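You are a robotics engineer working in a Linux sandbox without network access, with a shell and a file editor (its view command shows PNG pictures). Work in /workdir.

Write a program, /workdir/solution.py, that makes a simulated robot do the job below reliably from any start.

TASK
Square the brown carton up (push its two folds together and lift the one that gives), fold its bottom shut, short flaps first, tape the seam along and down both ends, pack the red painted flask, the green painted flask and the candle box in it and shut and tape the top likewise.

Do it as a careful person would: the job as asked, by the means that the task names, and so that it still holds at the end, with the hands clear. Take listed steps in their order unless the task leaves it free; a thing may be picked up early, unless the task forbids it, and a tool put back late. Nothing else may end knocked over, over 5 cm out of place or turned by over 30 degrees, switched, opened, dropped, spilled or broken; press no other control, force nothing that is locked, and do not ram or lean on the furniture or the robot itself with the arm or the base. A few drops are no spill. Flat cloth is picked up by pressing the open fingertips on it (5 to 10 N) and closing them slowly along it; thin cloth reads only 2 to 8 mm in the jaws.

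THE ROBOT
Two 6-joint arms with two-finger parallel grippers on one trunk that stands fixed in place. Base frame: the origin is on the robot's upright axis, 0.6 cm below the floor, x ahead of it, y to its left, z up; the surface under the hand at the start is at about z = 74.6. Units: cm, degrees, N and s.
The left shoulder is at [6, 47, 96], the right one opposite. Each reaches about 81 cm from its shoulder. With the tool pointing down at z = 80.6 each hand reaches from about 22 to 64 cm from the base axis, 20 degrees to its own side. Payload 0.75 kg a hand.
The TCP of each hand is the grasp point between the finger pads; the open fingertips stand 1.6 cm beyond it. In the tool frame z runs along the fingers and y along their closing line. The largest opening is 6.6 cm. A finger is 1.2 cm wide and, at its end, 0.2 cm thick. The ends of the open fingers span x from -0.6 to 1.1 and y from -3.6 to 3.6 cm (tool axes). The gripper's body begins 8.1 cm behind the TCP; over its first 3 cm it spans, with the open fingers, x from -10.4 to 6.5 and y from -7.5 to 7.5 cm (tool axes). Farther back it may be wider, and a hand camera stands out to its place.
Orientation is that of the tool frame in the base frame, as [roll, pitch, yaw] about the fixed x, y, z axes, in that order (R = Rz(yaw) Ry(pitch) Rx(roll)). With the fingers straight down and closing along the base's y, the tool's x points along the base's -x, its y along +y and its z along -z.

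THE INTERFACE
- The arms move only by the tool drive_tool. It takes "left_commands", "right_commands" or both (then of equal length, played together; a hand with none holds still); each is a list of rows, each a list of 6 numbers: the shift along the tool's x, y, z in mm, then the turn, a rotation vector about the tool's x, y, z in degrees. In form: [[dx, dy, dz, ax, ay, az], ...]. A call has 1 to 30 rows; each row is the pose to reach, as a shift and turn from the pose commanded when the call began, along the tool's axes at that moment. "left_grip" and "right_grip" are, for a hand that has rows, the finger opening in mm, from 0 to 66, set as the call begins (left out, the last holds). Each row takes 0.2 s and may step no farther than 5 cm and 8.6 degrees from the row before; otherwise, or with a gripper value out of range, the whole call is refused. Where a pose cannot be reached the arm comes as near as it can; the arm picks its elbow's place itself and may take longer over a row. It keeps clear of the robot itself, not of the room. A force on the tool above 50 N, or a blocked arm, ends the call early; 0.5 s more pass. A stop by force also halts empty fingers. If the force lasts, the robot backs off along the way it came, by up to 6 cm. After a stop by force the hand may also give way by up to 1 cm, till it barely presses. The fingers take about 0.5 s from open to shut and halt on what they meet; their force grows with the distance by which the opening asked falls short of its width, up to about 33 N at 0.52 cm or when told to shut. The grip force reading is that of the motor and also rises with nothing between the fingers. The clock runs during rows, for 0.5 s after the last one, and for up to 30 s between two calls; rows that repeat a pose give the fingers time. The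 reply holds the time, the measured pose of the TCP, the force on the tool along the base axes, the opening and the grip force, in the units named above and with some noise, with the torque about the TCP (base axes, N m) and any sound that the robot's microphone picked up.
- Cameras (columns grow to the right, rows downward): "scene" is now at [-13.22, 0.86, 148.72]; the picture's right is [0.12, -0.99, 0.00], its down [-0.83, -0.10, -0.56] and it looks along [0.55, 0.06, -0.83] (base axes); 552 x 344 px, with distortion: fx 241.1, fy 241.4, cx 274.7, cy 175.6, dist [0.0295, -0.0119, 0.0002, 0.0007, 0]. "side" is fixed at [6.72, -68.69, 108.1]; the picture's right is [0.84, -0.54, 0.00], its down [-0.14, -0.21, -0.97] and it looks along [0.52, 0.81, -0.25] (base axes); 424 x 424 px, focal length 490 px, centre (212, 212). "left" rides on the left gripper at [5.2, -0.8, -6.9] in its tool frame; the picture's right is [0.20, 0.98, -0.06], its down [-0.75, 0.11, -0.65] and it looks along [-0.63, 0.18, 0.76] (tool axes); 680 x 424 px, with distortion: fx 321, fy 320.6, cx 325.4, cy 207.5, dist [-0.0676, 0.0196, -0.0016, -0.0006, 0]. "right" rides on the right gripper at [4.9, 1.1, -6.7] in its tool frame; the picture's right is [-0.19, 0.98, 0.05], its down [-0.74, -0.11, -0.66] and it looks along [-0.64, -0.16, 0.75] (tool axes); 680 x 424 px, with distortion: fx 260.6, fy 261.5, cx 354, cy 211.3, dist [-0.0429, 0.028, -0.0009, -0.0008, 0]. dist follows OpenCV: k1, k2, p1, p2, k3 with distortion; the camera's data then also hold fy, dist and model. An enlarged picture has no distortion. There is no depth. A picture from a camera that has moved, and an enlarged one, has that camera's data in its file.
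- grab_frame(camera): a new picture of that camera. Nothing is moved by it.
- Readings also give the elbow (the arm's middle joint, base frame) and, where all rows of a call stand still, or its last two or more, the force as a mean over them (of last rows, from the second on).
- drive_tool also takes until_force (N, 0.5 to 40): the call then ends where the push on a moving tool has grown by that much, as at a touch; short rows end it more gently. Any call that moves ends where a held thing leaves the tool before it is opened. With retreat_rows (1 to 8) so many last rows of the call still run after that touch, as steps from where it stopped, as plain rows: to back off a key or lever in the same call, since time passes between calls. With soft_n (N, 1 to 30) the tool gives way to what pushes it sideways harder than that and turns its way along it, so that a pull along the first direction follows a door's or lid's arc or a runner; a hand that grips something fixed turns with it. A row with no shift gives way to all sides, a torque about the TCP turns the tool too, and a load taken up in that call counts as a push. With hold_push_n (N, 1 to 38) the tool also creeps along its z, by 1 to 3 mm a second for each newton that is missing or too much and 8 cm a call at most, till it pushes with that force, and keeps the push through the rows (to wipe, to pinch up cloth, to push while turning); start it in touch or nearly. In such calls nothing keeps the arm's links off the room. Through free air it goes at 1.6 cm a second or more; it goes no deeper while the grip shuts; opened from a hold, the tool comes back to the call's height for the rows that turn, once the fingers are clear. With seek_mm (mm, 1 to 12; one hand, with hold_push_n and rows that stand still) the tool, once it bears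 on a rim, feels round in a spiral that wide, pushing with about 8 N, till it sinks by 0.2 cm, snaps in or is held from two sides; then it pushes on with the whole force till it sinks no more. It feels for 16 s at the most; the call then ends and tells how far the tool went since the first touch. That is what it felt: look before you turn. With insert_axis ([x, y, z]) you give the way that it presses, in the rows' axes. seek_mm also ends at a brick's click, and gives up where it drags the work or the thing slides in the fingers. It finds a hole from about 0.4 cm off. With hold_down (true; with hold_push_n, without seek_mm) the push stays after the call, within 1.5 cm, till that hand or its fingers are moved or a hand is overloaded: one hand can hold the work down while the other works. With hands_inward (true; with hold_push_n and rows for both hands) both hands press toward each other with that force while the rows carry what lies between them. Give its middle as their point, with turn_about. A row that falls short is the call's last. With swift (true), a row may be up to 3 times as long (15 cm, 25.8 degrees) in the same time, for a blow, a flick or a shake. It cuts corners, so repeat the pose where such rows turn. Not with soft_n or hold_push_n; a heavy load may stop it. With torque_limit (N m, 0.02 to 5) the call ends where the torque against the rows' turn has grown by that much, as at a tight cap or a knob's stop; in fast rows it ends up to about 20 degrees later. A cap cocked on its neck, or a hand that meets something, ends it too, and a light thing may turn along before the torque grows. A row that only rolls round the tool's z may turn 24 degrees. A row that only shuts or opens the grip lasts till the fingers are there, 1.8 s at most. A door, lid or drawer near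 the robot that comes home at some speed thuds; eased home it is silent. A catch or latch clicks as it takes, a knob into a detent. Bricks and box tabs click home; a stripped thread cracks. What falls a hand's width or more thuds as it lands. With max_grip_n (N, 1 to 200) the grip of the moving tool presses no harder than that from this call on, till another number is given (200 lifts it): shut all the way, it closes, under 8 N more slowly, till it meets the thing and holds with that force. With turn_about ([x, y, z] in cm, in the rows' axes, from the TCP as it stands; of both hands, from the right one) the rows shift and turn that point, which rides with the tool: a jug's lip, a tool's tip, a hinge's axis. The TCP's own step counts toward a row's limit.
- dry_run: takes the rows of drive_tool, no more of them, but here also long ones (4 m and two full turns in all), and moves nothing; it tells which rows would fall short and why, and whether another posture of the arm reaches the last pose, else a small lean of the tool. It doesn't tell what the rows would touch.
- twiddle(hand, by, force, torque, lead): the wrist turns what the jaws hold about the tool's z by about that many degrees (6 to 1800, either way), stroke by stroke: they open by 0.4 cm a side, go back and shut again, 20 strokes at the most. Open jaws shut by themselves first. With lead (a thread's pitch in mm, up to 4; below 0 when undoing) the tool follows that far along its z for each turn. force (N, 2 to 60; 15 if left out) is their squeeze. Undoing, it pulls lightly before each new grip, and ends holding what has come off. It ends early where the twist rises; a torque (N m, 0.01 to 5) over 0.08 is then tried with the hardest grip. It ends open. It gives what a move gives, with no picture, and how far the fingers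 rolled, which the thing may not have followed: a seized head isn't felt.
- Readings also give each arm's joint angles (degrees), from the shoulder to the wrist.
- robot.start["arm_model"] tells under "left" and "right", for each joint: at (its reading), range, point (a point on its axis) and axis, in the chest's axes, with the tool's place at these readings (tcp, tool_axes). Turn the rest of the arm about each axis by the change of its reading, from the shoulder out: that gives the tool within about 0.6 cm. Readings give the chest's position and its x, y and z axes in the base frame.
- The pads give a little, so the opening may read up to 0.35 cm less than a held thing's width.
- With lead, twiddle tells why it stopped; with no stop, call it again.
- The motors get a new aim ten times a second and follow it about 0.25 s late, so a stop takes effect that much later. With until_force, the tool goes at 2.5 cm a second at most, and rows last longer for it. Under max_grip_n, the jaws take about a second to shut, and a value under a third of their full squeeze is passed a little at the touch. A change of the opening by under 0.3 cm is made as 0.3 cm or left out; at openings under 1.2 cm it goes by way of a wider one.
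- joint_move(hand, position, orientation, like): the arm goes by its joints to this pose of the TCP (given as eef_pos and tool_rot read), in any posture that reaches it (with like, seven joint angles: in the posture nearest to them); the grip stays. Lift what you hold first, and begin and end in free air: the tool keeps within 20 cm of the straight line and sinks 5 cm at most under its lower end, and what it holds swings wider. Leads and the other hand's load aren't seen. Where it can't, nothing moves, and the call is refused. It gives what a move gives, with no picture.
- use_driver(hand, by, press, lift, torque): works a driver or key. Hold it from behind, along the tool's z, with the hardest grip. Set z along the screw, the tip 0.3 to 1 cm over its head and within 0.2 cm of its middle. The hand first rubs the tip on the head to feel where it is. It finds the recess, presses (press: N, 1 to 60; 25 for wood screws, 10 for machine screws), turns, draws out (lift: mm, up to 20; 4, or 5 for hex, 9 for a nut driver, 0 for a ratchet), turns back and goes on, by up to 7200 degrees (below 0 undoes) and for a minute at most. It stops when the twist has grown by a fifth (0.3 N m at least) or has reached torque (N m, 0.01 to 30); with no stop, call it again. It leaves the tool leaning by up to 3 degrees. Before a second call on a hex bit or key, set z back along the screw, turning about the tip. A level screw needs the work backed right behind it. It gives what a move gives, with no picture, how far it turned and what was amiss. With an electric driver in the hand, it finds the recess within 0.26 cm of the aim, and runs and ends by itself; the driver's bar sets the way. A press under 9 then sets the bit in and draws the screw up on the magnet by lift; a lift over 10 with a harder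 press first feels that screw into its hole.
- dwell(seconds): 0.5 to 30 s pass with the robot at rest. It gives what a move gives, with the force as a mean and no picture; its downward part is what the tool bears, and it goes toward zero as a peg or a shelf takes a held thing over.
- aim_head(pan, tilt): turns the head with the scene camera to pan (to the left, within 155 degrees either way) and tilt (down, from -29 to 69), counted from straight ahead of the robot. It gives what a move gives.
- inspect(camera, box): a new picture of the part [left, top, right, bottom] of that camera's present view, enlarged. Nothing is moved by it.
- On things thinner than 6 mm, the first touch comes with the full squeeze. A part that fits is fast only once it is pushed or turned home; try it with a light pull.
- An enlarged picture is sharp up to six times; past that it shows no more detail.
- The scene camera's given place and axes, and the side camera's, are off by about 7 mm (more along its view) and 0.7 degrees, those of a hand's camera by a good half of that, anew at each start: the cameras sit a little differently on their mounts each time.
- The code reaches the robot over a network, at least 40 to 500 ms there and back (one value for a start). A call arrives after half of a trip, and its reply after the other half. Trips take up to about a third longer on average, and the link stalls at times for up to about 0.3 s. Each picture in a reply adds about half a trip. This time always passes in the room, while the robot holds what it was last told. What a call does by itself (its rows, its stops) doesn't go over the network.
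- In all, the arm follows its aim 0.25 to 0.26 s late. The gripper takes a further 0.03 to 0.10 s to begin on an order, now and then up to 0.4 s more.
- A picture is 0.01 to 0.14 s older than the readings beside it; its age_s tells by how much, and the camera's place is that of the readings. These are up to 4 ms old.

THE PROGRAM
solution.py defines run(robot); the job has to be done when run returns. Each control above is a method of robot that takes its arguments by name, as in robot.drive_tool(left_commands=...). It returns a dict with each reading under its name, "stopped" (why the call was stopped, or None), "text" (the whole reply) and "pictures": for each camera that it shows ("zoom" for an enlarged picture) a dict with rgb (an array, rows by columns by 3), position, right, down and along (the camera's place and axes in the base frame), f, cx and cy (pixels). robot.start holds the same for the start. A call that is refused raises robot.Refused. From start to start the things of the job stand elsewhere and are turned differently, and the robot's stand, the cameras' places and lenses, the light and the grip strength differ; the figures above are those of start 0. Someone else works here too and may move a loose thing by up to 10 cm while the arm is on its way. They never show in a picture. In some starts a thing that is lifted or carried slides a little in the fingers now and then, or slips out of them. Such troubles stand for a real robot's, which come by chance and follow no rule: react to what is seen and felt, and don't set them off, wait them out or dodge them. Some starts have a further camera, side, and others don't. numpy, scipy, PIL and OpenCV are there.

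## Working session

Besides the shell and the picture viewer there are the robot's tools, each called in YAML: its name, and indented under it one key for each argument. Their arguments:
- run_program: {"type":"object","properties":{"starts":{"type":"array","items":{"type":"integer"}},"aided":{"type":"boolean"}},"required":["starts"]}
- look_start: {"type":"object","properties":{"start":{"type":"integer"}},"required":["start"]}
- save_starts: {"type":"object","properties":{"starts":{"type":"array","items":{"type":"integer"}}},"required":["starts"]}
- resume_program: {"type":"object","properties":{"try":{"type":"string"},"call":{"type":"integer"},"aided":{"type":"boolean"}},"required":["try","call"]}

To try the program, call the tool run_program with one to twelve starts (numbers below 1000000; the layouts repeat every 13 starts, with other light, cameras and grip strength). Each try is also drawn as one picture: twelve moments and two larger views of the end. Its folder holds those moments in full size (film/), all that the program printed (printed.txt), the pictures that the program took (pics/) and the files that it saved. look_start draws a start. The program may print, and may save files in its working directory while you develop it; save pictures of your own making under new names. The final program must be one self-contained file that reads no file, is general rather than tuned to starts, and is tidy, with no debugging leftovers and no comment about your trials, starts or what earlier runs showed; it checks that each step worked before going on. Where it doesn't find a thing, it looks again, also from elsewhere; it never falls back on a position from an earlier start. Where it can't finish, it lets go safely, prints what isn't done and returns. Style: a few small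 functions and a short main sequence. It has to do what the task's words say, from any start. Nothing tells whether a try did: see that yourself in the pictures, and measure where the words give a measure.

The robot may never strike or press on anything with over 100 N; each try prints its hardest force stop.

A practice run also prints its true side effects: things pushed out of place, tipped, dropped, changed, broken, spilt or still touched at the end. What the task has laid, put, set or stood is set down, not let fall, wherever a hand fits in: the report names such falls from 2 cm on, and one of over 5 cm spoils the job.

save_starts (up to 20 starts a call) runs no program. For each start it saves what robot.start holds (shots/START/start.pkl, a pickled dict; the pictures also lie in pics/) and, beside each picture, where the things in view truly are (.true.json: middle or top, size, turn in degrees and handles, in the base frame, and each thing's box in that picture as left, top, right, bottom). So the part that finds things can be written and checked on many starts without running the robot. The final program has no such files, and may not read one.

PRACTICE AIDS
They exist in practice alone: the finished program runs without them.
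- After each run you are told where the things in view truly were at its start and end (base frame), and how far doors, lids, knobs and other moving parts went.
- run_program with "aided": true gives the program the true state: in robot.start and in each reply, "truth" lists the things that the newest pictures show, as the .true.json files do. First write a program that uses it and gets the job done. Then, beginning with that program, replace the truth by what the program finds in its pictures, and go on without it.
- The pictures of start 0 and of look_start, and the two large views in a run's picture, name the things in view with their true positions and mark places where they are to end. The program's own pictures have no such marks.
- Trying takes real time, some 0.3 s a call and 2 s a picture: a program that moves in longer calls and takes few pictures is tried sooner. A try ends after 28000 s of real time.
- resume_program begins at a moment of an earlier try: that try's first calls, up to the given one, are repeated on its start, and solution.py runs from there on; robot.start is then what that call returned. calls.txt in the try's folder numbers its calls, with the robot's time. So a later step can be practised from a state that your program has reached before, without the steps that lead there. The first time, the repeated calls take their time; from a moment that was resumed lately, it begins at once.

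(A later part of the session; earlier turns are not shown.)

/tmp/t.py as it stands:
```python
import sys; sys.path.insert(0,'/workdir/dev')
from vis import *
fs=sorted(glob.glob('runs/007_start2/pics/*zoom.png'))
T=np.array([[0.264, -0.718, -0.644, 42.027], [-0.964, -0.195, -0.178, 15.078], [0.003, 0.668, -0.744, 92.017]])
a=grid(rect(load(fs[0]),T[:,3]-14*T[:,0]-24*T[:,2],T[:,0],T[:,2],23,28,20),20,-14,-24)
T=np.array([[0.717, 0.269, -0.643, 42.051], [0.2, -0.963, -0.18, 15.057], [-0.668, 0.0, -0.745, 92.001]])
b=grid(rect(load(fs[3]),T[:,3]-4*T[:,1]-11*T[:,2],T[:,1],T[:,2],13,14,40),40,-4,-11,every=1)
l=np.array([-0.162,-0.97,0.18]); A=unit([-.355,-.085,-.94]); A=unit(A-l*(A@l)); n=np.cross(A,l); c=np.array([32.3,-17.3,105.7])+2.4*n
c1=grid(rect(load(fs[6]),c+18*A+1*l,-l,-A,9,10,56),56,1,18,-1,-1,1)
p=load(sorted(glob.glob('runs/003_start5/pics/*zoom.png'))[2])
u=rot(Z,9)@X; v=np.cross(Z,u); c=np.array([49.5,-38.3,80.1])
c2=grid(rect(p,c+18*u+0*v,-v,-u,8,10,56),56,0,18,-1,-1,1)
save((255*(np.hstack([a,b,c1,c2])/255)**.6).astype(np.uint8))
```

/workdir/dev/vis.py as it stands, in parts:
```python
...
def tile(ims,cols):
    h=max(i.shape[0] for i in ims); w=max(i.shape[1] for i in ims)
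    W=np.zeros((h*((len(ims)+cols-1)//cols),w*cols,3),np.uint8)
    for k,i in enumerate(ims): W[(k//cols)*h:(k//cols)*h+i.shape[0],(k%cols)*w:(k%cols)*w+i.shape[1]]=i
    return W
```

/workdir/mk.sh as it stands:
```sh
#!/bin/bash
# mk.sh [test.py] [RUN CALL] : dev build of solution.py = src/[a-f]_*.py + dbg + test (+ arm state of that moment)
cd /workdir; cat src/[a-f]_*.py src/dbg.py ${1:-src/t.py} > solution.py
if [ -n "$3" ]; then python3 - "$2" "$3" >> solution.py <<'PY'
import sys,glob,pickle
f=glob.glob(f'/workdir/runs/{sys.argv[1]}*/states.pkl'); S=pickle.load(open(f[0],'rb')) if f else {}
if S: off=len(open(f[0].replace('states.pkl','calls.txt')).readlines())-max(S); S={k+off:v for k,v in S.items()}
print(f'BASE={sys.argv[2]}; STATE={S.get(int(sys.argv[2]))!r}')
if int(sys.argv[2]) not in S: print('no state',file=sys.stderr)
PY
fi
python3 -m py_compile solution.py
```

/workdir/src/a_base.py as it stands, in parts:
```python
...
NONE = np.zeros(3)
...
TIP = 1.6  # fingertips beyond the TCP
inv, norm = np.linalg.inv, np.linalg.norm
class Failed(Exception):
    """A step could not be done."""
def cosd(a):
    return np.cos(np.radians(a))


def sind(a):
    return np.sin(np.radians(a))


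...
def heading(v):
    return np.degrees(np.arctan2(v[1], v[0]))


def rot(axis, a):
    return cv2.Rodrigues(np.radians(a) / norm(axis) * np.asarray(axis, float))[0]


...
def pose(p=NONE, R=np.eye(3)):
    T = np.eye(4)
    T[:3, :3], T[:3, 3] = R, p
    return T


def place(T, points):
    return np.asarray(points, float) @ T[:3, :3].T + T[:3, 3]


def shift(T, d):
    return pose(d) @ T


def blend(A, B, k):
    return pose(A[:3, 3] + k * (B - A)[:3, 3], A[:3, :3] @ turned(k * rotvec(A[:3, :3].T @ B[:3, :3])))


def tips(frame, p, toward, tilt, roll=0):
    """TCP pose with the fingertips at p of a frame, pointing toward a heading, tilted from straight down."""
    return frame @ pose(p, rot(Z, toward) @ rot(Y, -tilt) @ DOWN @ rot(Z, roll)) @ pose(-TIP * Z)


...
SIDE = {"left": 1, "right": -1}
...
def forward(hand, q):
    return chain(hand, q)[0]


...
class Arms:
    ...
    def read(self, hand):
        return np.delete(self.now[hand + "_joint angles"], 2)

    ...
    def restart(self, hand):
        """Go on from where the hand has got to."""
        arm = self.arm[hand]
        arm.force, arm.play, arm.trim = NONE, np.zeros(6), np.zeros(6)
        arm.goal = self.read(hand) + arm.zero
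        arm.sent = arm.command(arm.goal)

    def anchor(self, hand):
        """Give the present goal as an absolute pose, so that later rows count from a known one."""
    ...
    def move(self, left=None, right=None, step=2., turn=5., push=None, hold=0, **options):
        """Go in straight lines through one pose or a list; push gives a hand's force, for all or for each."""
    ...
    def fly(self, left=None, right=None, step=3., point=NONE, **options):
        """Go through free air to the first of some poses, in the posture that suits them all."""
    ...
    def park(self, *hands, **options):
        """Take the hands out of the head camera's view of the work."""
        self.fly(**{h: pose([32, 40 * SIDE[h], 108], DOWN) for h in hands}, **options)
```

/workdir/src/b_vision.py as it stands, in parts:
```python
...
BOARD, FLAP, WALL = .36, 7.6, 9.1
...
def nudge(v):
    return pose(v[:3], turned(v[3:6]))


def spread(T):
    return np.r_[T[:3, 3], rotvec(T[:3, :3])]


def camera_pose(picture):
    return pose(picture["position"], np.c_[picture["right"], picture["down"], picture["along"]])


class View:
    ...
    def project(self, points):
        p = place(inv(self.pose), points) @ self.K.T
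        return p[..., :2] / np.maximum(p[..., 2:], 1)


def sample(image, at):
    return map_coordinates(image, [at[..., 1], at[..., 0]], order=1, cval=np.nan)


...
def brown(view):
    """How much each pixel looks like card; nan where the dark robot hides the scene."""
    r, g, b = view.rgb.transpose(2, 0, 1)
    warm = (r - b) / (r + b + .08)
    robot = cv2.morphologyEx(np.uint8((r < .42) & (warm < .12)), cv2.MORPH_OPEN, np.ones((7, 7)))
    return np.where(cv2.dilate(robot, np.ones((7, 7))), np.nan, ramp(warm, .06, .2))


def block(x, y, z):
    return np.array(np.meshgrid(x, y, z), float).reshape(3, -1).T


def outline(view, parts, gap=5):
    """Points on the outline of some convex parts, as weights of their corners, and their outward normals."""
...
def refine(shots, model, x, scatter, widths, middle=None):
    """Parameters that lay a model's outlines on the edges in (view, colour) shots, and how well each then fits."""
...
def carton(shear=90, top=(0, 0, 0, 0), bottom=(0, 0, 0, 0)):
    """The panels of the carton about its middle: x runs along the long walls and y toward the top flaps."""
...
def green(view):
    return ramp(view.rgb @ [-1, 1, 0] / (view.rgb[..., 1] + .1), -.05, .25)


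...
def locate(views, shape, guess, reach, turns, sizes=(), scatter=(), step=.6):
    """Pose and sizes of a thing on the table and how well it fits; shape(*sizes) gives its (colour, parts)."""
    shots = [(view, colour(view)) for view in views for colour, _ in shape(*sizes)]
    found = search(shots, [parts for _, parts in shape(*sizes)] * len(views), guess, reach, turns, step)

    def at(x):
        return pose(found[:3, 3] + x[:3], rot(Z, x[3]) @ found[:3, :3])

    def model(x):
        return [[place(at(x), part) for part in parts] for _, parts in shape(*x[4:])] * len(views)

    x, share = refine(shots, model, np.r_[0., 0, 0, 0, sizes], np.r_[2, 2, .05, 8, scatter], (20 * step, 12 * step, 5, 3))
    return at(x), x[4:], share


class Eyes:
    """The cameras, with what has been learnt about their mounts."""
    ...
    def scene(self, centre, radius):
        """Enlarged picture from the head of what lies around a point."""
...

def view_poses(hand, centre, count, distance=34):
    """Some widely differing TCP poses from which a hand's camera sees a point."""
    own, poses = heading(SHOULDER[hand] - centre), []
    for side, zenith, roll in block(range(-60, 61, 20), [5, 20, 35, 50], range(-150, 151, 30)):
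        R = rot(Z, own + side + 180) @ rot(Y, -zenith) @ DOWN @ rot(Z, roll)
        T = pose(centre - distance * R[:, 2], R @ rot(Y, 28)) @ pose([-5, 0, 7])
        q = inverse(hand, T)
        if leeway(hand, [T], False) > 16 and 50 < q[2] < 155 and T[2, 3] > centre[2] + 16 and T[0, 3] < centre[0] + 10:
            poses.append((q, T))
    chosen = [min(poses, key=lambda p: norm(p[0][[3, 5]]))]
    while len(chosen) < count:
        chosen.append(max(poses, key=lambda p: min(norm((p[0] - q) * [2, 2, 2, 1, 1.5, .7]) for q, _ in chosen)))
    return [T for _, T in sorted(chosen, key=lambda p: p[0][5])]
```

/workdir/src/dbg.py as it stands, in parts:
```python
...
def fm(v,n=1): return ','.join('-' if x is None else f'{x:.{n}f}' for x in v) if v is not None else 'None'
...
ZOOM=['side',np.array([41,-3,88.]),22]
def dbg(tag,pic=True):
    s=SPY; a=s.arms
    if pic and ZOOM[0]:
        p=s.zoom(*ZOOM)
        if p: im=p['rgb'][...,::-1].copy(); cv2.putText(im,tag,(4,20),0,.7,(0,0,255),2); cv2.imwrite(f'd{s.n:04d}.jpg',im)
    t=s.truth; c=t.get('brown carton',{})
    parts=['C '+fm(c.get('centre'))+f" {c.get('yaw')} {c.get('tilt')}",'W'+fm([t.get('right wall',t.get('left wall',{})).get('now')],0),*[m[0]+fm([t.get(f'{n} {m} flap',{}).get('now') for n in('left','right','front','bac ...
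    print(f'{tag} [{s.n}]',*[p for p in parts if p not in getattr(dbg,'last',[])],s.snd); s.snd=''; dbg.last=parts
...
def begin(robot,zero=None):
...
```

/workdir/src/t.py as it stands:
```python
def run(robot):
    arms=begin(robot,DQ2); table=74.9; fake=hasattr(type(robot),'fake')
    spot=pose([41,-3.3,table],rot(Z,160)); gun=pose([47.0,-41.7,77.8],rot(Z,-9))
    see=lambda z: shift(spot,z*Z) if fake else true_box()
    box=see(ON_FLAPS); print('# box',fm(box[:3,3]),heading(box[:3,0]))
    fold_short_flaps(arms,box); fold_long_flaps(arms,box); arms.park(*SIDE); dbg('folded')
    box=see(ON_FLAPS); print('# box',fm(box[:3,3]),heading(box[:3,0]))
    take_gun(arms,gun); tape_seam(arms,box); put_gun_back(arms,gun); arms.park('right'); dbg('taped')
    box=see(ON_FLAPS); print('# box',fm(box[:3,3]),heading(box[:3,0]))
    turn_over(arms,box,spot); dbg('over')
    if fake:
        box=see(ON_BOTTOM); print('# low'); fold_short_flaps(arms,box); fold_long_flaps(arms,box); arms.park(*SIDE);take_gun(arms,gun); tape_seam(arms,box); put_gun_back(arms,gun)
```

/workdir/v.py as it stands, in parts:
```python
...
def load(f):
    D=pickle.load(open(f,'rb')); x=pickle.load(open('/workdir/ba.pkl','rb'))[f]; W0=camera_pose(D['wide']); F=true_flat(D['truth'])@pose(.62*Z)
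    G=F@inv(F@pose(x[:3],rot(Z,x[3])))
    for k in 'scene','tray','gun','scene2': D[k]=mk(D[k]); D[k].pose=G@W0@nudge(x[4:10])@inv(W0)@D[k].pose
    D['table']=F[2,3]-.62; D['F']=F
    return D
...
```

View /tmp/a.png

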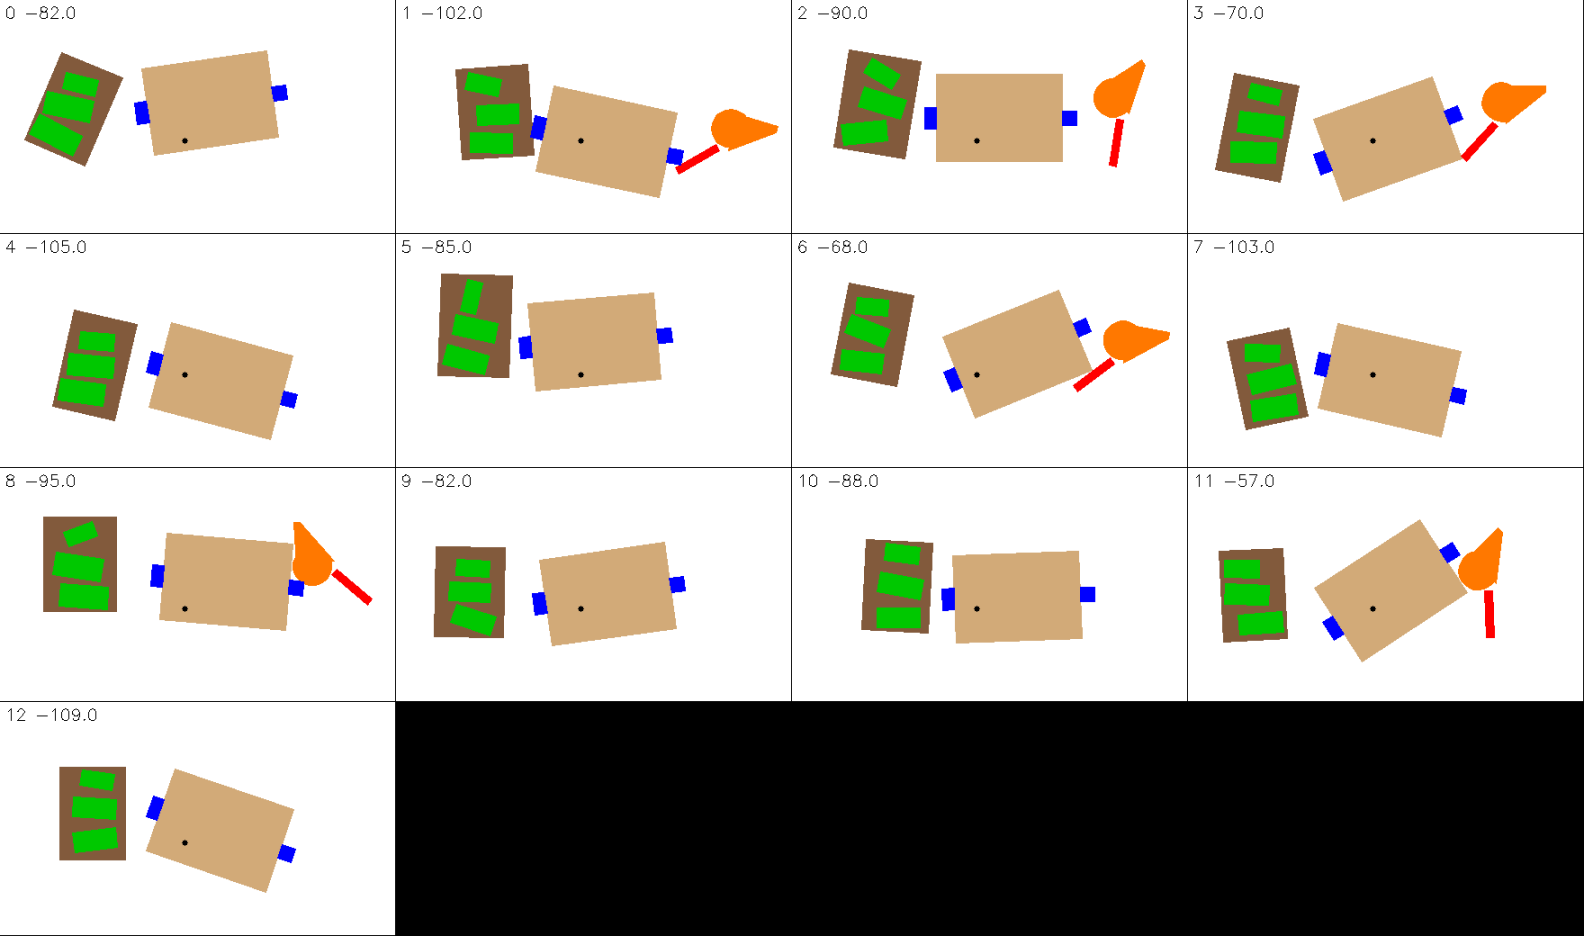

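```bash
cd /workdir && python3 - <<'E'
s=open('src/b_vision.py').read()
s=s.replace("return pose(found[:3, 3] + x[:3], rot(Z, x[3]) @ found[:3, :3])","return pose(found[:3, 3] + [x[0], x[1], 0], rot(Z, x[2]) @ found[:3, :3])")
s=s.replace("shape(*x[4:])","shape(*x[3:])").replace("np.r_[0., 0, 0, 0, sizes], np.r_[2, 2, .05, 8, scatter], (20 * step, 12 * step, 5, 3))","np.r_[NONE, sizes], np.r_[2, 2, 8, scatter], (20 * step, 12 * step, 5, 3))").replace("return at(x), x[4:], share","return at(x), x[3:], share.min()")
a=s.index('def view_poses')
s=s[:a].rstrip()+'''

    def find(self, name, shape, guess, radius, turn=180, sizes=(), scatter=()):
        """Pose and sizes of a thing that lies within 15 cm of a guess: from the head, or else from a hand."""
        hand, step = "left" if guess[1, 3] > 5 else "right", np.clip(radius / 16, .6, 1)
        for camera in "scene", "scene", hand:
            if camera == hand:
                self.arms.fly(**{hand: view_poses(hand, guess[:3, 3] + 6 * Z, 1)})
            view = self.hand(hand) if camera == hand else self.scene(guess[:3, 3], radius + 10)
            T, found, share = locate([view], shape, guess, 15, np.arange(-turn, turn + 1, 6), sizes, scatter, step)
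            if camera == hand:
                self.arms.park(hand)
            else:
                view = self.scene(T[:3, 3], radius)
                T, found, share = locate([view], shape, T, 0, [0], found, scatter, step)
            seen(name, view, shape, T, found, share)
            if share > .35:
                return T, found
        raise Failed(f"{name} is not to be seen")

    def calibrate(self, flat):
        """Learn the joint offsets and the cameras' errors from all-round pictures of the flat carton."""
        looks = [("scene", None, self.scene(flat[:3, 3], 18))]
        for hand in SIDE:
            for T in view_poses(hand, flat[:3, 3], 10):
                self.arms.fly(**{hand: T}, step=4.)
                looks.append((hand, self.arms.read(hand), self.hand(hand)))
            self.arms.park(hand)
        parts, head = carton(2), camera_pose(self.wide)
        scatter = np.r_[3, 3, 3, .01, .01, 5, [.7] * 6, np.tile([.8, .4, .4, 2.5, 2.5, 2.5, .35, .35, .5, .35, .35, .35], 2)]

        def model(x):
            moved, scene, *hands = x.reshape(6, 6)
            for camera, q, view in looks:
                zero, mount = hands[:2] if camera == "left" else hands[2:]
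                if camera == "scene":
                    true = head @ nudge(scene) @ inv(head) @ view.pose
                else:
                    true = forward(camera, q + zero) @ inv(forward(camera, q)) @ view.pose @ nudge(mount)
                yield place(view.pose @ inv(true) @ flat @ nudge(moved), parts)

        x = 0 * scatter
        for colour, widths in (brown, (64, 40, 24, 14, 8)), (card, (5, 3)):
            x, share = refine([(view, colour(view)) for *_, view in looks], model, x, scatter, widths, 0 * scatter)
        print('# cal', fm(np.sort(share)[:5]), 'dq', fm(x[12:18]), fm(x[24:30]))
        if np.sort(share)[3] < .5 or share[0] < .5:
            return None
        moved, self.error["scene"], left, self.error["left"], right, self.error["right"] = x.reshape(6, 6)
        for hand, zero in zip(SIDE, (left, right)):
            self.arms.arm[hand].zero = zero
            self.arms.restart(hand)
            self.arms.anchor(hand)
        return flat @ nudge(moved)


'''+s[a:]
open('src/b_vision.py','w').write(s)
E
cat > src/c_square.py <<'E'

# ---------------------------------------------------------------- squaring up

FLAT = .62  # the middle of the flat carton over the table


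def flat_shape(up=0.):
    return [(brown, carton(2) + up * Z)]


def roomy_place(eyes, flat):
    """A pose near by for the flat carton, square to the robot and with room for the fingers at both folds."""
    view = eyes.scene(flat[:3, 3], 30)
    busy = np.float32(np.nan_to_num(brown(view)) + green(view) > .5)
    cv2.fillConvexPoly(busy, cv2.convexHull(np.int32(view.project(place(flat, 1.03 * np.vstack(carton(2)))))), 0)
    needs = np.vstack([block(np.linspace(-a, a, 50), np.linspace(-b, b, 12), [0]) for a, b in ((18, 12.5), (23.5, 5))])
    wish = np.array([np.clip(flat[0, 3] - 2, 38, 43), -11, flat[2, 3]])

    def at(change):
        return pose(wish + change * [1, 1, 0], rot(Z, change[2] - 90))

    def cost(change):
        return np.nansum(sample(busy, view.project(place(at(change), needs)))) + norm(change / [2, 3, 8])**2

    return at(min(block(range(-1, 7), range(-8, 9), range(-15, 16, 5)), key=cost))


def slide_flat(arms, flat, goal):
    """Drag the flat carton over the table under the fingertips of both hands."""
    def hands(frame, up=0.):
        return tips(frame, [-13, 0, .25 + up], 40, 13), tips(frame, [12, 0, .4 + up], 120, 13)

    press = {"left": -5 * Z, "right": -4 * Z}
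    arms.fly(*zip(hands(flat, 8), hands(goal)), left_grip=50, right_grip=50)
    arms.move(*hands(flat, 1))
    arms.move(*hands(flat), push=press, step=.5)
    arms.move(*zip(*(hands(blend(flat, goal, k)) for k in (.25, .5, .75, 1))), push=press, step=.7)
    dbg('slid')
    arms.move(*zip(hands(goal), hands(goal, 2)), step=.7)
    arms.move(*hands(goal, 10))
    arms.park(*SIDE)


def at_folds(flat, a, gap=0., up=(0, 0)):
    """Both hands' poses with the carton opened by a: the left fingers stop one fold, a right pad lifts the other."""
    frame = flat @ pose([7 * (1 - cosd(min(a, 90))) - 17.5, 0, -FLAT])
    tilt, lean, z = (np.interp(a, [45, 90], ends) for ends in ([25, 40], [12, 3], [.2, 2]))
    stop = [(z * cosd(a) if a > 45 else 0) - BOARD * sind(a) - .6 * cosd(tilt) - gap, 0, z + up[0]]
    fold = [20 + 15 * cosd(a) - 3.3 * cosd(lean) + gap, 0, BOARD + 15 * sind(a) + 3.3 * sind(lean) + up[1]]
    return tips(frame, stop, 0, tilt), tips(frame, fold, 180, lean, 90)


def push_folds(arms, flat, force, up):
    """Push the folds together and lift the right one; tells whether the carton gives."""
    def squeeze(a, n, step):
        arms.move(*at_folds(flat, a, 0, up), push={"left": n * flat[:3, 0], "right": -n * flat[:3, 0]}, step=step)
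        left, right = (place(inv(flat) @ arms.at(hand), p) for hand, p in zip(SIDE, ([-.6, 0, TIP], [0, -3.3, TIP])))
        dbg(f'sq {a} {n} L {fm(left + FLAT * Z, 2)} R {fm(right + FLAT * Z, 2)} d {norm(left - right):.2f}')
        return norm(left - right)

    arms.fly(*zip(at_folds(flat, 2, 1, (10, 10)), at_folds(flat, 90)), left_grip=50, right_grip=66)
    arms.move(*at_folds(flat, 2, 1, (2, 2)))
    arms.move(*at_folds(flat, 2, 1, (0, -.85)), push={h: -3 * Z for h in SIDE}, step=.5)
    print('# table', fm(place(inv(flat) @ arms.at('left'), [[.6, -2.6, TIP], [.6, 2.6, TIP]])[:, 2] + FLAT, 2), fm(place(inv(flat) @ arms.at('right'), [[.6, -3.5, TIP], [-.6, -3.5, TIP]])[:, 2] + FLAT, 2))
    arms.move(*at_folds(flat, 2, 1, up), step=.3)
    squeeze(2, 0, .5)
    shut = squeeze(2, 7, .5)
    squeeze(11, 7, .4)
    for n in force: squeeze(11, n, .4)
    return squeeze(28, 8, .4) < shut - .5
E
cat >> src/dbg.py <<'E'
SEEN=[]
def seen(name,view,shape,T,found,share):
    im=None
    for c,parts in shape(*found):
        if im is None: im=np.uint8(np.clip(view.rgb[...,::-1]*190,0,255)).copy()
        parts=[place(T,p) for p in parts]; w,n=outline(view,parts,4)
        for p in view.project(w@np.vstack(parts)): cv2.circle(im,tuple(np.int32(16*p.clip(-999,9999))),10,(255,255,0),-1,cv2.LINE_AA,4)
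    cv2.imwrite(f'd{SPY.n:04d}s.jpg',im); pickle.dump(dict(view=dict(vars(view),rgb=np.float16(view.rgb)),T=T,name=name,found=found,truth=SPY.truth),open(f'v{SPY.n:04d}.pkl','wb'))
    print(f'# {name} [{SPY.n}] {fm(T[:3,3])} {heading(T[:3,0]):.0f} ({fm(found,0 if len(found)>1 else 2)}) s{share:.2f}')
def get_eyes(arms):
    eyes=Eyes(arms)
    if 'eyes' in KEEP: eyes.error=KEEP['eyes']
    KEEP['eyes']=eyes.error
    return eyes
E
cat > src/t8.py <<'E'
def run(robot):
    arms=begin(robot); fake=hasattr(type(robot),'fake'); eyes=get_eyes(arms); arms.park(*SIDE)
    if fake:
        L=pickle.load(open('/workdir/layouts.pkl','rb'))
        for n,t in L.items():
            t=t['brown carton']; flat=pose(t['centre'],rot(Z,t['yaw']))@pose([7.5,0,.44]); goal=pose([np.clip(flat[0,3]-2,38,43),-11,flat[2,3]],rot(Z,-90))
            slide_flat(arms,flat,goal); push_folds(arms,goal,[15],(0,0))
            arms.move(*zip(*[at_folds(goal,a) for a in (45,60,75,90)])); arms.move(right=[at_folds(goal,a)[1] for a in (105,120,138)]); arms.park(*SIDE)
        for k,v in MARGIN.items(): print('##',k,fm(v,0))
        return
    flat,(up,)=eyes.find('flat',flat_shape,pose([43,-11,75],rot(Z,-90)),18,48,[0],[2]); flat=shift(flat,up*Z)
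    flat=eyes.calibrate(flat); ZOOM[1:]=flat[:3,3]+4*Z,20
    goal=roomy_place(eyes,flat); print(spread(flat),spread(goal))
    slide_flat(arms,flat,goal)
    flat=KEEP['flat']=eyes.find('flat',flat_shape,goal,18,24)[0]; SPY.dwell(seconds=.5)
    print(push_folds(arms,flat,[12,16,20,25],(0,0)))
E
./mk.sh src/t8.py && python3 fake.py | grep -v "^# table"
```

```text
# LIMIT left 49,67,35,1,65,-6 jump 0 slide_flat arms.move(*hands(flat), push=press, step=.5)
## ('park', 'left') 129,22,59,108,33,75,29
## ('park', 'right') 121,26,37,173,33,122,67
## ('slide_flat', 'left') 116,3,8,163,33,126,38
## ('slide_flat', 'right') 128,27,49,157,33,130,19
## ('push_folds', 'left') 130,25,62,137,33,96,30
## ('push_folds', 'right') 145,38,59,153,33,156,30
## ('move', 'left') 129,22,59,108,87,75,29
## ('move', 'right') 124,26,37,159,51,124,42
```

```bash
cd /workdir && sed -i 's/tips(frame, \[-13, 0, .25 + up\], 40, 13), tips(frame, \[12, 0, .4 + up\], 120, 13)/tips(frame, [-13, -5, .25 + up], 40, 13), tips(frame, [12, -5, .4 + up], 120, 13)/' src/c_square.py && ./mk.sh src/t8.py
```

```text
(no output)
```

run_program:
  starts: [2,8]
  aided: true

```text
start 2: the program crashed; ended at 203 s after 90 calls; force stops 0; side effects: carton is still touched; carton back is still touched; carton left is still touched; picture: runs/070_start2/film.png
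truly, at the start (base frame, cm): brown carton middle [45.2, -2.1, 75.1], turned -90.0 degrees; red painted flask middle [49.3, 22.9, 77.1], turned 73.0 degrees; brown carton inside top [41.2, -2.1, 82.8], turned -90.0 degrees; green painted flask middle [41.1, 27.8, 77.1], turned -84.0 degrees; candle box middle [57.5, 23.0, 77.0], turned -122.0 degrees; order tray middle [49.0, 24.3, 75.8], turned -99.0 degrees; brown carton back bottom flap middle [36.7, -17.1, 76.0], turned to 0.0 degrees (shut 90.0, open 0.0); brown carton front bottom flap middle [36.8, -2.1, 75.1], turned to 0.0 degrees (shut 90.0, open 0.0); brown carton left bottom flap middle [37.2, 0.4, 75.8], turned to 0.0 degrees (shut 90.0, open 0.0); brown carton right bottom flap middle [37.1, -19.6, 75.4], turned to -0.0 degrees (shut 90.0, open 0.0); brown carton back wall middle [45.1, -17.1, 76.0], turned to 178.0 degrees (shut 90.0, open 0.0); brown carton left wall middle [45.2, 0.4, 75.8], turned to 2.0 degrees (shut 90.0, open 0.0); brown carton back top flap middle [53.5, -17.2, 76.0], turned to 0.0 degrees (shut 90.0, open 0.0); brown carton left top flap middle [53.2, 0.3, 75.8], turned to 0.0 degrees (shut 90.0, open 0.0); brown carton front top flap middle [53.6, -2.2, 75.1], turned to 0.0 degrees (shut 90.0, open 0.0); checked cloth middle [71.2, 49.9, 77.0], its own corners [[78.0, 49.3, 78.0], [76.5, 41.9, 75.1], [77.1, 43.8, 77.8], [67.5, 60.9, 75.0]], 22% lying open
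truly, at the end (base frame, cm): brown carton middle [43.8, -2.7, 75.8], turned -89.0 degrees; red painted flask middle [49.3, 22.9, 77.1], turned 73.0 degrees; brown carton inside top [39.8, -2.4, 83.4], turned -89.0 degrees; green painted flask middle [41.1, 27.8, 77.1], turned -84.0 degrees; candle box middle [57.5, 23.0, 77.0], turned -122.0 degrees; brown carton right wall middle [44.1, -20.1, 77.3], turned to 5.4 degrees (shut 90.0, open 0.0); brown carton back wall middle [44.1, -17.5, 78.3], turned to 174.6 degrees (shut 90.0, open 0.0); brown carton left wall middle [43.8, -0.1, 76.7], turned to 5.4 degrees (shut 90.0, open 0.0); brown carton right bottom flap middle [36.1, -20.3, 77.3], turned to -0.1 degrees (shut 90.0, open 0.0); brown carton back bottom flap middle [35.7, -17.7, 78.2], turned to 0.5 degrees (shut 90.0, open 0.0); brown carton left top flap middle [51.8, 0.0, 76.8], turned to 0.0 degrees (shut 90.0, open 0.0); brown carton back top flap middle [52.5, -17.4, 78.3], turned to 0.0 degrees (shut 90.0, open 0.0); brown carton left bottom flap middle [35.8, -0.2, 76.7], turned to 0.4 degrees (shut 90.0, open 0.0); brown carton front top flap middle [52.2, -2.6, 75.8], turned to 0.0 degrees (shut 90.0, open 0.0); brown carton front bottom flap middle [35.5, -2.8, 75.7], turned to 0.2 degrees (shut 90.0, open 0.0); order tray middle [49.0, 24.3, 75.8], turned -99.0 degrees
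truly, parts that move: brown carton back bottom flap turns from 90 (shut) to 0 (open) degrees: 0 at the start, 0 to 0.5 on the way, 0.5 at the end; brown carton front bottom flap turns from 90 (shut) to 0 (open) degrees: 0 at the start, 0 to 0.2 on the way, 0.2 at the end; brown carton left bottom flap turns from 90 (shut) to 0 (open) degrees: 0 at the start, 0 to 0.4 on the way, 0.4 at the end; brown carton right bottom flap turns from 90 (shut) to 0 (open) degrees: -0 at the start, -0.1 to -0 on the way, -0.1 at the end; brown carton back wall turns from 90 (shut) to 0 (open) degrees: 178 at the start, 167.7 to 178 on the way, 174.6 at the end; brown carton left wall turns from 90 (shut) to 0 (open) degrees: 2 at the start, 2 to 12.4 on the way, 5.4 at the end; brown carton back top flap turns from 90 (shut) to 0 (open) degrees: 0 at the start, 0 to 0 on the way, 0 at the end; brown carton left top flap turns from 90 (shut) to 0 (open) degrees: 0 at the start, 0 to 0 on the way, 0 at the end
10.03  75.59   0.    -0.   -90.63] [ 43.   -11.    75.59   0.     0.   -90.  ]
slid [67] C 43.8,-3.0,75.1 -90.0 0 W2 b0,0,0,0 t0,0,0,0 l1.0,0.6,0.2 r0.5,-0.0,0.3  
# flat [72] 43.6,-10.9,75.6 -90 () s0.97
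# table 0.11,0.08 -0.10,-0.11
sq 2 0 L -18.56,0.10,0.70 R 17.59,0.10,0.69 d 36.15 [79] C 43.4,-3.1,75.1 -90.0 0 l0.1,1.0,0.2 r0.1,-0.1,-0.2 
sq 2 7 L -17.77,0.53,0.62 R 16.86,-0.28,0.70 d 34.65 [81] C 43.5,-2.5,75.2 -90.0 0 l0.5,0.3,0.2 r-0.3,0.6,-0.2 
sq 11 7 L -17.59,0.58,0.69 R 16.89,-0.16,3.17 d 34.57 [83] C 43.5,-2.6,75.9 -90.0 4 l0.6,0.1,0.2 r-0.2,0.5,-0.0 
sq 11 12 L -17.54,0.52,0.68 R 16.84,-0.05,3.29 d 34.48 [85] C 43.5,-2.6,75.6 -89.0 2 W6 l0.5,0.1,0.2 r-0.1,0.5,0.1 
sq 11 16 L -17.55,0.52,0.59 R 16.72,0.05,3.40 d 34.39 [87] C 43.6,-2.7,75.2 -89.0 0 W12 l0.5,0.1,0.1 r0.0,0.6,0.2 
sq 11 20 L -17.54,0.56,0.60 R 16.63,0.05,3.44 d 34.29 [89] l0.6,0.1,0.1 r0.0,0.7,0.2 
  STOPPED stopped in row 4 (left hand): the arm was blocked (hand on something outside); the commanded pose is now the measured one
  TXT stops so far: 1
  TXT stopped in row 4 (left hand): the arm was blocked (hand on something outside); the commanded pose is now the measured one
Traceback (most recent call last):
  File "solution.py", line 1094, in run
    print(push_folds(arms,flat,[12,16,20,25],(0,0)))
          ~~~~~~~~~~^^^^^^^^^^^^^^^^^^^^^^^^^^^^^^^
  File "solution.py", line 638, in push_folds
    for n in force: squeeze(11, n, .4)
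                    ~~~~~~~^^^^^^^^^^^
  File "solution.py", line 625, in squeeze
    arms.move(*at_folds(flat, a, 0, up), push={"left": n * flat[:3, 0], "right": -n * flat[:3, 0]}, step=step)
    ~~~~~~~~~^^^^^^^^^^^^^^^^^^^^^^^^^^^^^^^^^^^^^^^^^^^^^^^^^^^^^^^^^^^^^^^^^^^^^^^^^^^^^^^^^^^^^^^^^^^^^^^^^
  File "solution.py", line 238, in move
    self.drive({h: way + way[-1:] * hold for h, way in rows.items()}, **options)
    ~~~~~~~~~~^^^^^^^^^^^^^^^^^^^^^^^^^^^^^^^^^^^^^^^^^^^^^^^^^^^^^^^^^^^^^^^^^^
  File "solution.py", line 1009, in drive
    return _drive(self,rows,**k)
  File "solution.py", line 218, in drive
    raise Failed(f"the arm was stopped: {self.now['stopped']}")
<run_path>.Failed: the arm was stopped: stopped in row 4 (left hand): the arm was blocked (hand on something outside); the commanded pose is now the measured one

start 8: the program ran to its end; ended at 184 s after 89 calls; force stops 0; side effects: carton is still touched; carton right is still touched; carton back is still touched; carton left is still touched; picture: runs/070_start8/film.png
truly, at the start (base frame, cm): brown carton middle [47.0, -7.4, 74.0], turned -95.0 degrees; red painted flask middle [42.3, 24.7, 76.0], turned 86.0 degrees; brown carton inside top [43.0, -7.0, 81.7], turned -95.0 degrees; green painted flask middle [50.5, 26.2, 76.0], turned -99.0 degrees; candle box middle [59.6, 25.7, 75.9], turned 111.0 degrees; brown carton left bottom flap middle [39.2, -4.2, 74.7], turned to 0.0 degrees (shut 90.0, open 0.0); brown carton front bottom flap middle [38.6, -6.7, 74.0], turned to 0.0 degrees (shut 90.0, open 0.0); brown carton back bottom flap middle [37.4, -21.6, 74.9], turned to 0.0 degrees (shut 90.0, open 0.0); brown carton left wall middle [47.2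, -4.9, 74.7], turned to 2.0 degrees (shut 90.0, open 0.0); order tray middle [51.3, 25.8, 74.7], turned -90.0 degrees; brown carton back wall middle [45.7, -22.3, 74.9], turned to 178.0 degrees (shut 90.0, open 0.0); brown carton left top flap middle [55.2, -5.6, 74.7], turned to 0.0 degrees (shut 90.0, open 0.0); brown carton front top flap middle [55.3, -8.1, 74.0], turned to 0.0 degrees (shut 90.0, open 0.0); brown carton back top flap middle [54.1, -23.0, 74.9], turned to 0.0 degrees (shut 90.0, open 0.0); red tape gun middle [49.1, -42.2, 76.8], turned 50.0 degrees
truly, at the end (base frame, cm): brown carton middle [44.1, -3.0, 74.1], turned -89.0 degrees; red painted flask middle [42.3, 24.7, 76.0], turned 86.0 degrees; brown carton inside top [40.1, -3.1, 81.8], turned -89.0 degrees; green painted flask middle [50.5, 26.2, 76.0], turned -99.0 degrees; candle box middle [59.6, 25.7, 75.9], turned 111.0 degrees; brown carton back wall middle [44.2, -16.1, 81.7], turned to 150.7 degrees (shut 90.0, open 0.0); brown carton left wall middle [44.0, 0.5, 78.2], turned to 29.3 degrees (shut 90.0, open 0.0); brown carton right bottom flap middle [36.3, -19.8, 77.7], turned to -0.0 degrees (shut 90.0, open 0.0); brown carton back bottom flap middle [35.8, -16.2, 81.7], turned to 0.4 degrees (shut 90.0, open 0.0); brown carton left top flap middle [52.0, 0.6, 78.2], turned to 0.0 degrees (shut 90.0, open 0.0); brown carton left bottom flap middle [36.0, 0.4, 78.2], turned to 0.4 degrees (shut 90.0, open 0.0); brown carton back top flap middle [52.6, -16.0, 81.7], turned to 0.0 degrees (shut 90.0, open 0.0); brown carton front top flap middle [52.5, -2.9, 74.1], turned to 0.1 degrees (shut 90.0, open 0.0); brown carton front bottom flap middle [35.7, -3.1, 74.1], turned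 to 0.0 degrees (shut 90.0, open 0.0); red tape gun middle [49.1, -42.2, 76.8], turned 50.0 degrees; order tray middle [51.3, 25.8, 74.7], turned -90.0 degrees
truly, parts that move: brown carton left bottom flap turns from 90 (shut) to 0 (open) degrees: 0 at the start, 0 to 0.4 on the way, 0.4 at the end; brown carton front bottom flap turns from 90 (shut) to 0 (open) degrees: 0 at the start, 0 to 0 on the way, 0 at the end; brown carton back bottom flap turns from 90 (shut) to 0 (open) degrees: 0 at the start, 0 to 0.4 on the way, 0.4 at the end; brown carton left wall turns from 90 (shut) to 0 (open) degrees: 2 at the start, 2 to 29.3 on the way, 29.3 at the end; brown carton back wall turns from 90 (shut) to 0 (open) degrees: 178 at the start, 150.7 to 178 on the way, 150.7 at the end; brown carton left top flap turns from 90 (shut) to 0 (open) degrees: 0 at the start, 0 to 0 on the way, 0 at the end; brown carton front top flap turns from 90 (shut) to 0 (open) degrees: 0 at the start, 0 to 0.1 on the way, 0.1 at the end; brown carton back top flap turns from 90 (shut) to 0 (open) degrees: 0 at the start, 0 to 0 on the way, 0 at the end
  jm left
  jm right
# flat [8] 46.9,-14.6,75.0 -95 (-0.84) s1.00
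# cal 0.8,0.9,0.9,0.9,0.9 dq 1.1,-0.1,0.1,-2.9,0.7,3.2 -0.2,-0.1,-0.6,1.4,2.4,-0.8
  jm left
  jm right
[ 45.91 -14.7   74.72  -0.    -0.   -95.27] [ 43.   -10.    74.72   0.     0.   -90.  ]
slid [63] C 44.0,-2.5,74.2 -88.0 1 W2 b0,0,0,0 t0,-,0,0 l0.1,0.0,0.2 r0.6,-0.1,0.2  
# flat [68] 43.6,-9.9,74.7 -90 () s0.95
# table 0.05,-0.03 -0.07,-0.09
sq 2 0 L -18.20,0.62,0.45 R 17.55,-0.02,0.71 d 35.76 [75] C 43.9,-2.5,74.0 -89.0 0 l0.6,0.7,0.0 r-0.0,-0.1,-0.2 
sq 2 7 L -17.27,-0.13,0.47 R 17.18,-0.04,0.75 d 34.46 [77] C 43.9,-2.3,74.1 -89.0 0 l-0.1,-0.2,0.0 r-0.1,0.3,-0.1 
sq 11 7 L -17.19,-0.02,0.57 R 17.15,0.05,3.14 d 34.43 [79] l-0.0,-0.3,0.1 r0.0,0.2,-0.1 
sq 11 12 L -17.08,0.01,0.54 R 17.09,0.16,3.29 d 34.27 [81] l0.0,-0.4,0.1 r0.1,0.3,0.1 
sq 11 16 L -17.02,-0.02,0.54 R 16.98,0.39,3.52 d 34.13 [83] C 44.1,-2.5,74.1 -89.0 0 l-0.0,-0.4,0.1 r0.4,0.4,0.3 
sq 11 20 L -17.00,-0.02,0.55 R 17.02,0.44,3.52 d 34.15 [85] C 44.2,-2.6,74.1 -89.0 0 r0.4,0.3,0.3 
sq 11 25 L -16.97,0.07,0.59 R 16.99,0.56,3.64 d 34.11 [87] C 44.2,-2.6,74.1 -89.0 1 l0.1,-0.5,0.1 r0.5,0.4,0.4 
sq 28 8 L -16.63,0.01,0.49 R 15.96,0.09,7.48 d 33.33 [89] C 44.1,-3.0,74.1 -89.0 0 l0.0,-0.2,0.0 r0.1,0.6,0.1 
True
```

```bash
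cd /workdir
sed -n '/^def run/,$p' runs/050_start2/solution.py | grep -v "^BASE" | cut -c1-200 | head -24; cat src/t3.py src/t5.py | cut -c1-220; grep -h -i "reach" runs/0[3-6]*/printed.txt | sort | uniq | head -3 | cut -c1-250
```

```text
def run(robot):
    arms=begin(robot,DQ2); table=74.9; fake=hasattr(type(robot),'fake')
    spot=pose([41,-3.3,table],rot(Z,154)); gun=pose([47.0,-41.7,77.8],rot(Z,-9))
    see=lambda: shift(spot,ON_FLAPS*Z) if fake else true_box()
    box=see()
    f=lambda b,up=0,gap=0: [tips(b, -s * (HALF[1] + BOARD + gap) * Y+(up-7.5)*Z, 90 * s, 75, 0) for s in SIDE.values()]
    arms.fly(*zip(f(box,15,6),f(box)),left_grip=66,right_grip=66); arms.move(*f(box,0,2)); arms.move(*f(box),step=.7)
    for b,up in((box,0),(box,1),(shift(spot,ON_FLAPS*Z),1),(shift(spot,ON_FLAPS*Z),0)): arms.move(*f(b,up),push={h:14*s*b[:3,1] for h,s in SIDE.items()},step=.6)
    arms.move(*f(b,0,2),step=.7); arms.move(*f(b,15,6)); arms.park(*SIDE)
    box=see(); print('# box',fm(box[:3,3]),heading(box[:3,0]))
    take_gun(arms,gun)
    def roll(*points, push=NONE, step=.6):
        arms.move(right=[gun_at(box, *p) for p in points], push={"right": box[:3, :3] @ push}, step=step)
    def straddle(z,s=6.5): return tips(box, [s, 0, z], 180, 50)
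    end, top, foot = HALF[0] + BOARD / 2 + 1.2, BOARD / 2 + 1.2, -4.4
    roller, hold = arms.arm["right"].point, brace(box, 2, 60)
    arms.fly(left=[straddle(11,-1), straddle(0)], left_grip=66)
    arms.move(left=straddle(6.5,-1))
    arms.move(left=straddle(.6,-1), push={"left": -18 * Z}, step=.7)
    arms.fly(right=[gun_at(box, -end - 3, 5, -10), gun_at(box, -end, foot, 0), gun_at(box, 0, top, 0), gun_at(box, 10, top, -10)], step=2.)
    dbg('ready',0)
    for lean in(-20,-28,-36):
        roll((-end - 1.5, -1.5, lean),(-end - 1.5, -6, lean), step=1.2)
        for z in(-6,-4.5,-3,-1.5):
def run(robot):
    arms=begin(robot,DQ2); table=74.9; fake=hasattr(type(robot),'fake')
    spot=pose([41,-3.3,table],rot(Z,147)); gun=pose([47.5,-41.8,77.8],rot(Z,-9))
    see=lambda z: shift(spot,z*Z) if fake else true_box()
    if SKIP<1: turn_over(arms,see(ON_FLAPS),spot); dbg('over')
    if SKIP<2: splay_flap(arms,see(ON_BOTTOM)); dbg('splay done')
    for n,(name,*slot) in enumerate((('green p',-6.2,0,30),('red p',.4,0,10),('candle',-2.8,3.2,20))):
        if SKIP>2+n: continue
        box=see(ON_BOTTOM); item,w=true_item(name); ZOOM[1:]=item[:3,3],8; ZOOM[0]='scene'
        pick_item(arms,item,w); ZOOM[:]='side',box[:3,3]+3*Z,17
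        put_item(arms,box,*slot); items_in(box); arms.park('left')
    ZOOM[0]='scene'; dbg('packed')
def run(robot):
    arms=begin(robot,DQ2); table=74.9; fake=hasattr(type(robot),'fake')
    spot=pose([39.5,-3.1,table],rot(Z,150)); gun=pose([47.4,-41.7,77.8],rot(Z,-9))
    see=lambda z: shift(spot,z*Z) if fake else true_box()
    box=see(ON_BOTTOM); print('# box',fm(box[:3,3]),heading(box[:3,0])); ZOOM[1:]=box[:3,3]+3*Z,19
    fold_short_flaps(arms,box); fold_long_flaps(arms,box,70); arms.park('right'); dbg('folded')
    box=see(ON_BOTTOM); print('# box',fm(box[:3,3]),heading(box[:3,0]))
    take_gun(arms,gun); tape_seam(arms,box); put_gun_back(arms,gun); arms.park('right'); dbg('taped')
    ZOOM[:]='scene',box[:3,3],14; dbg('taped')
    arms.fly(right=tips(box,[-15,14,6],-40,20))
    ZOOM[:]='right',place(box,[-10,0,-2]),9; dbg('back'); arms.park('right')
  TXT left hand out of reach, approached as far as the arm can: row 11 (row 11: joint 2 at its end (1 is at the shoulder); short by 0.7 cm and 0.0 degrees)
```

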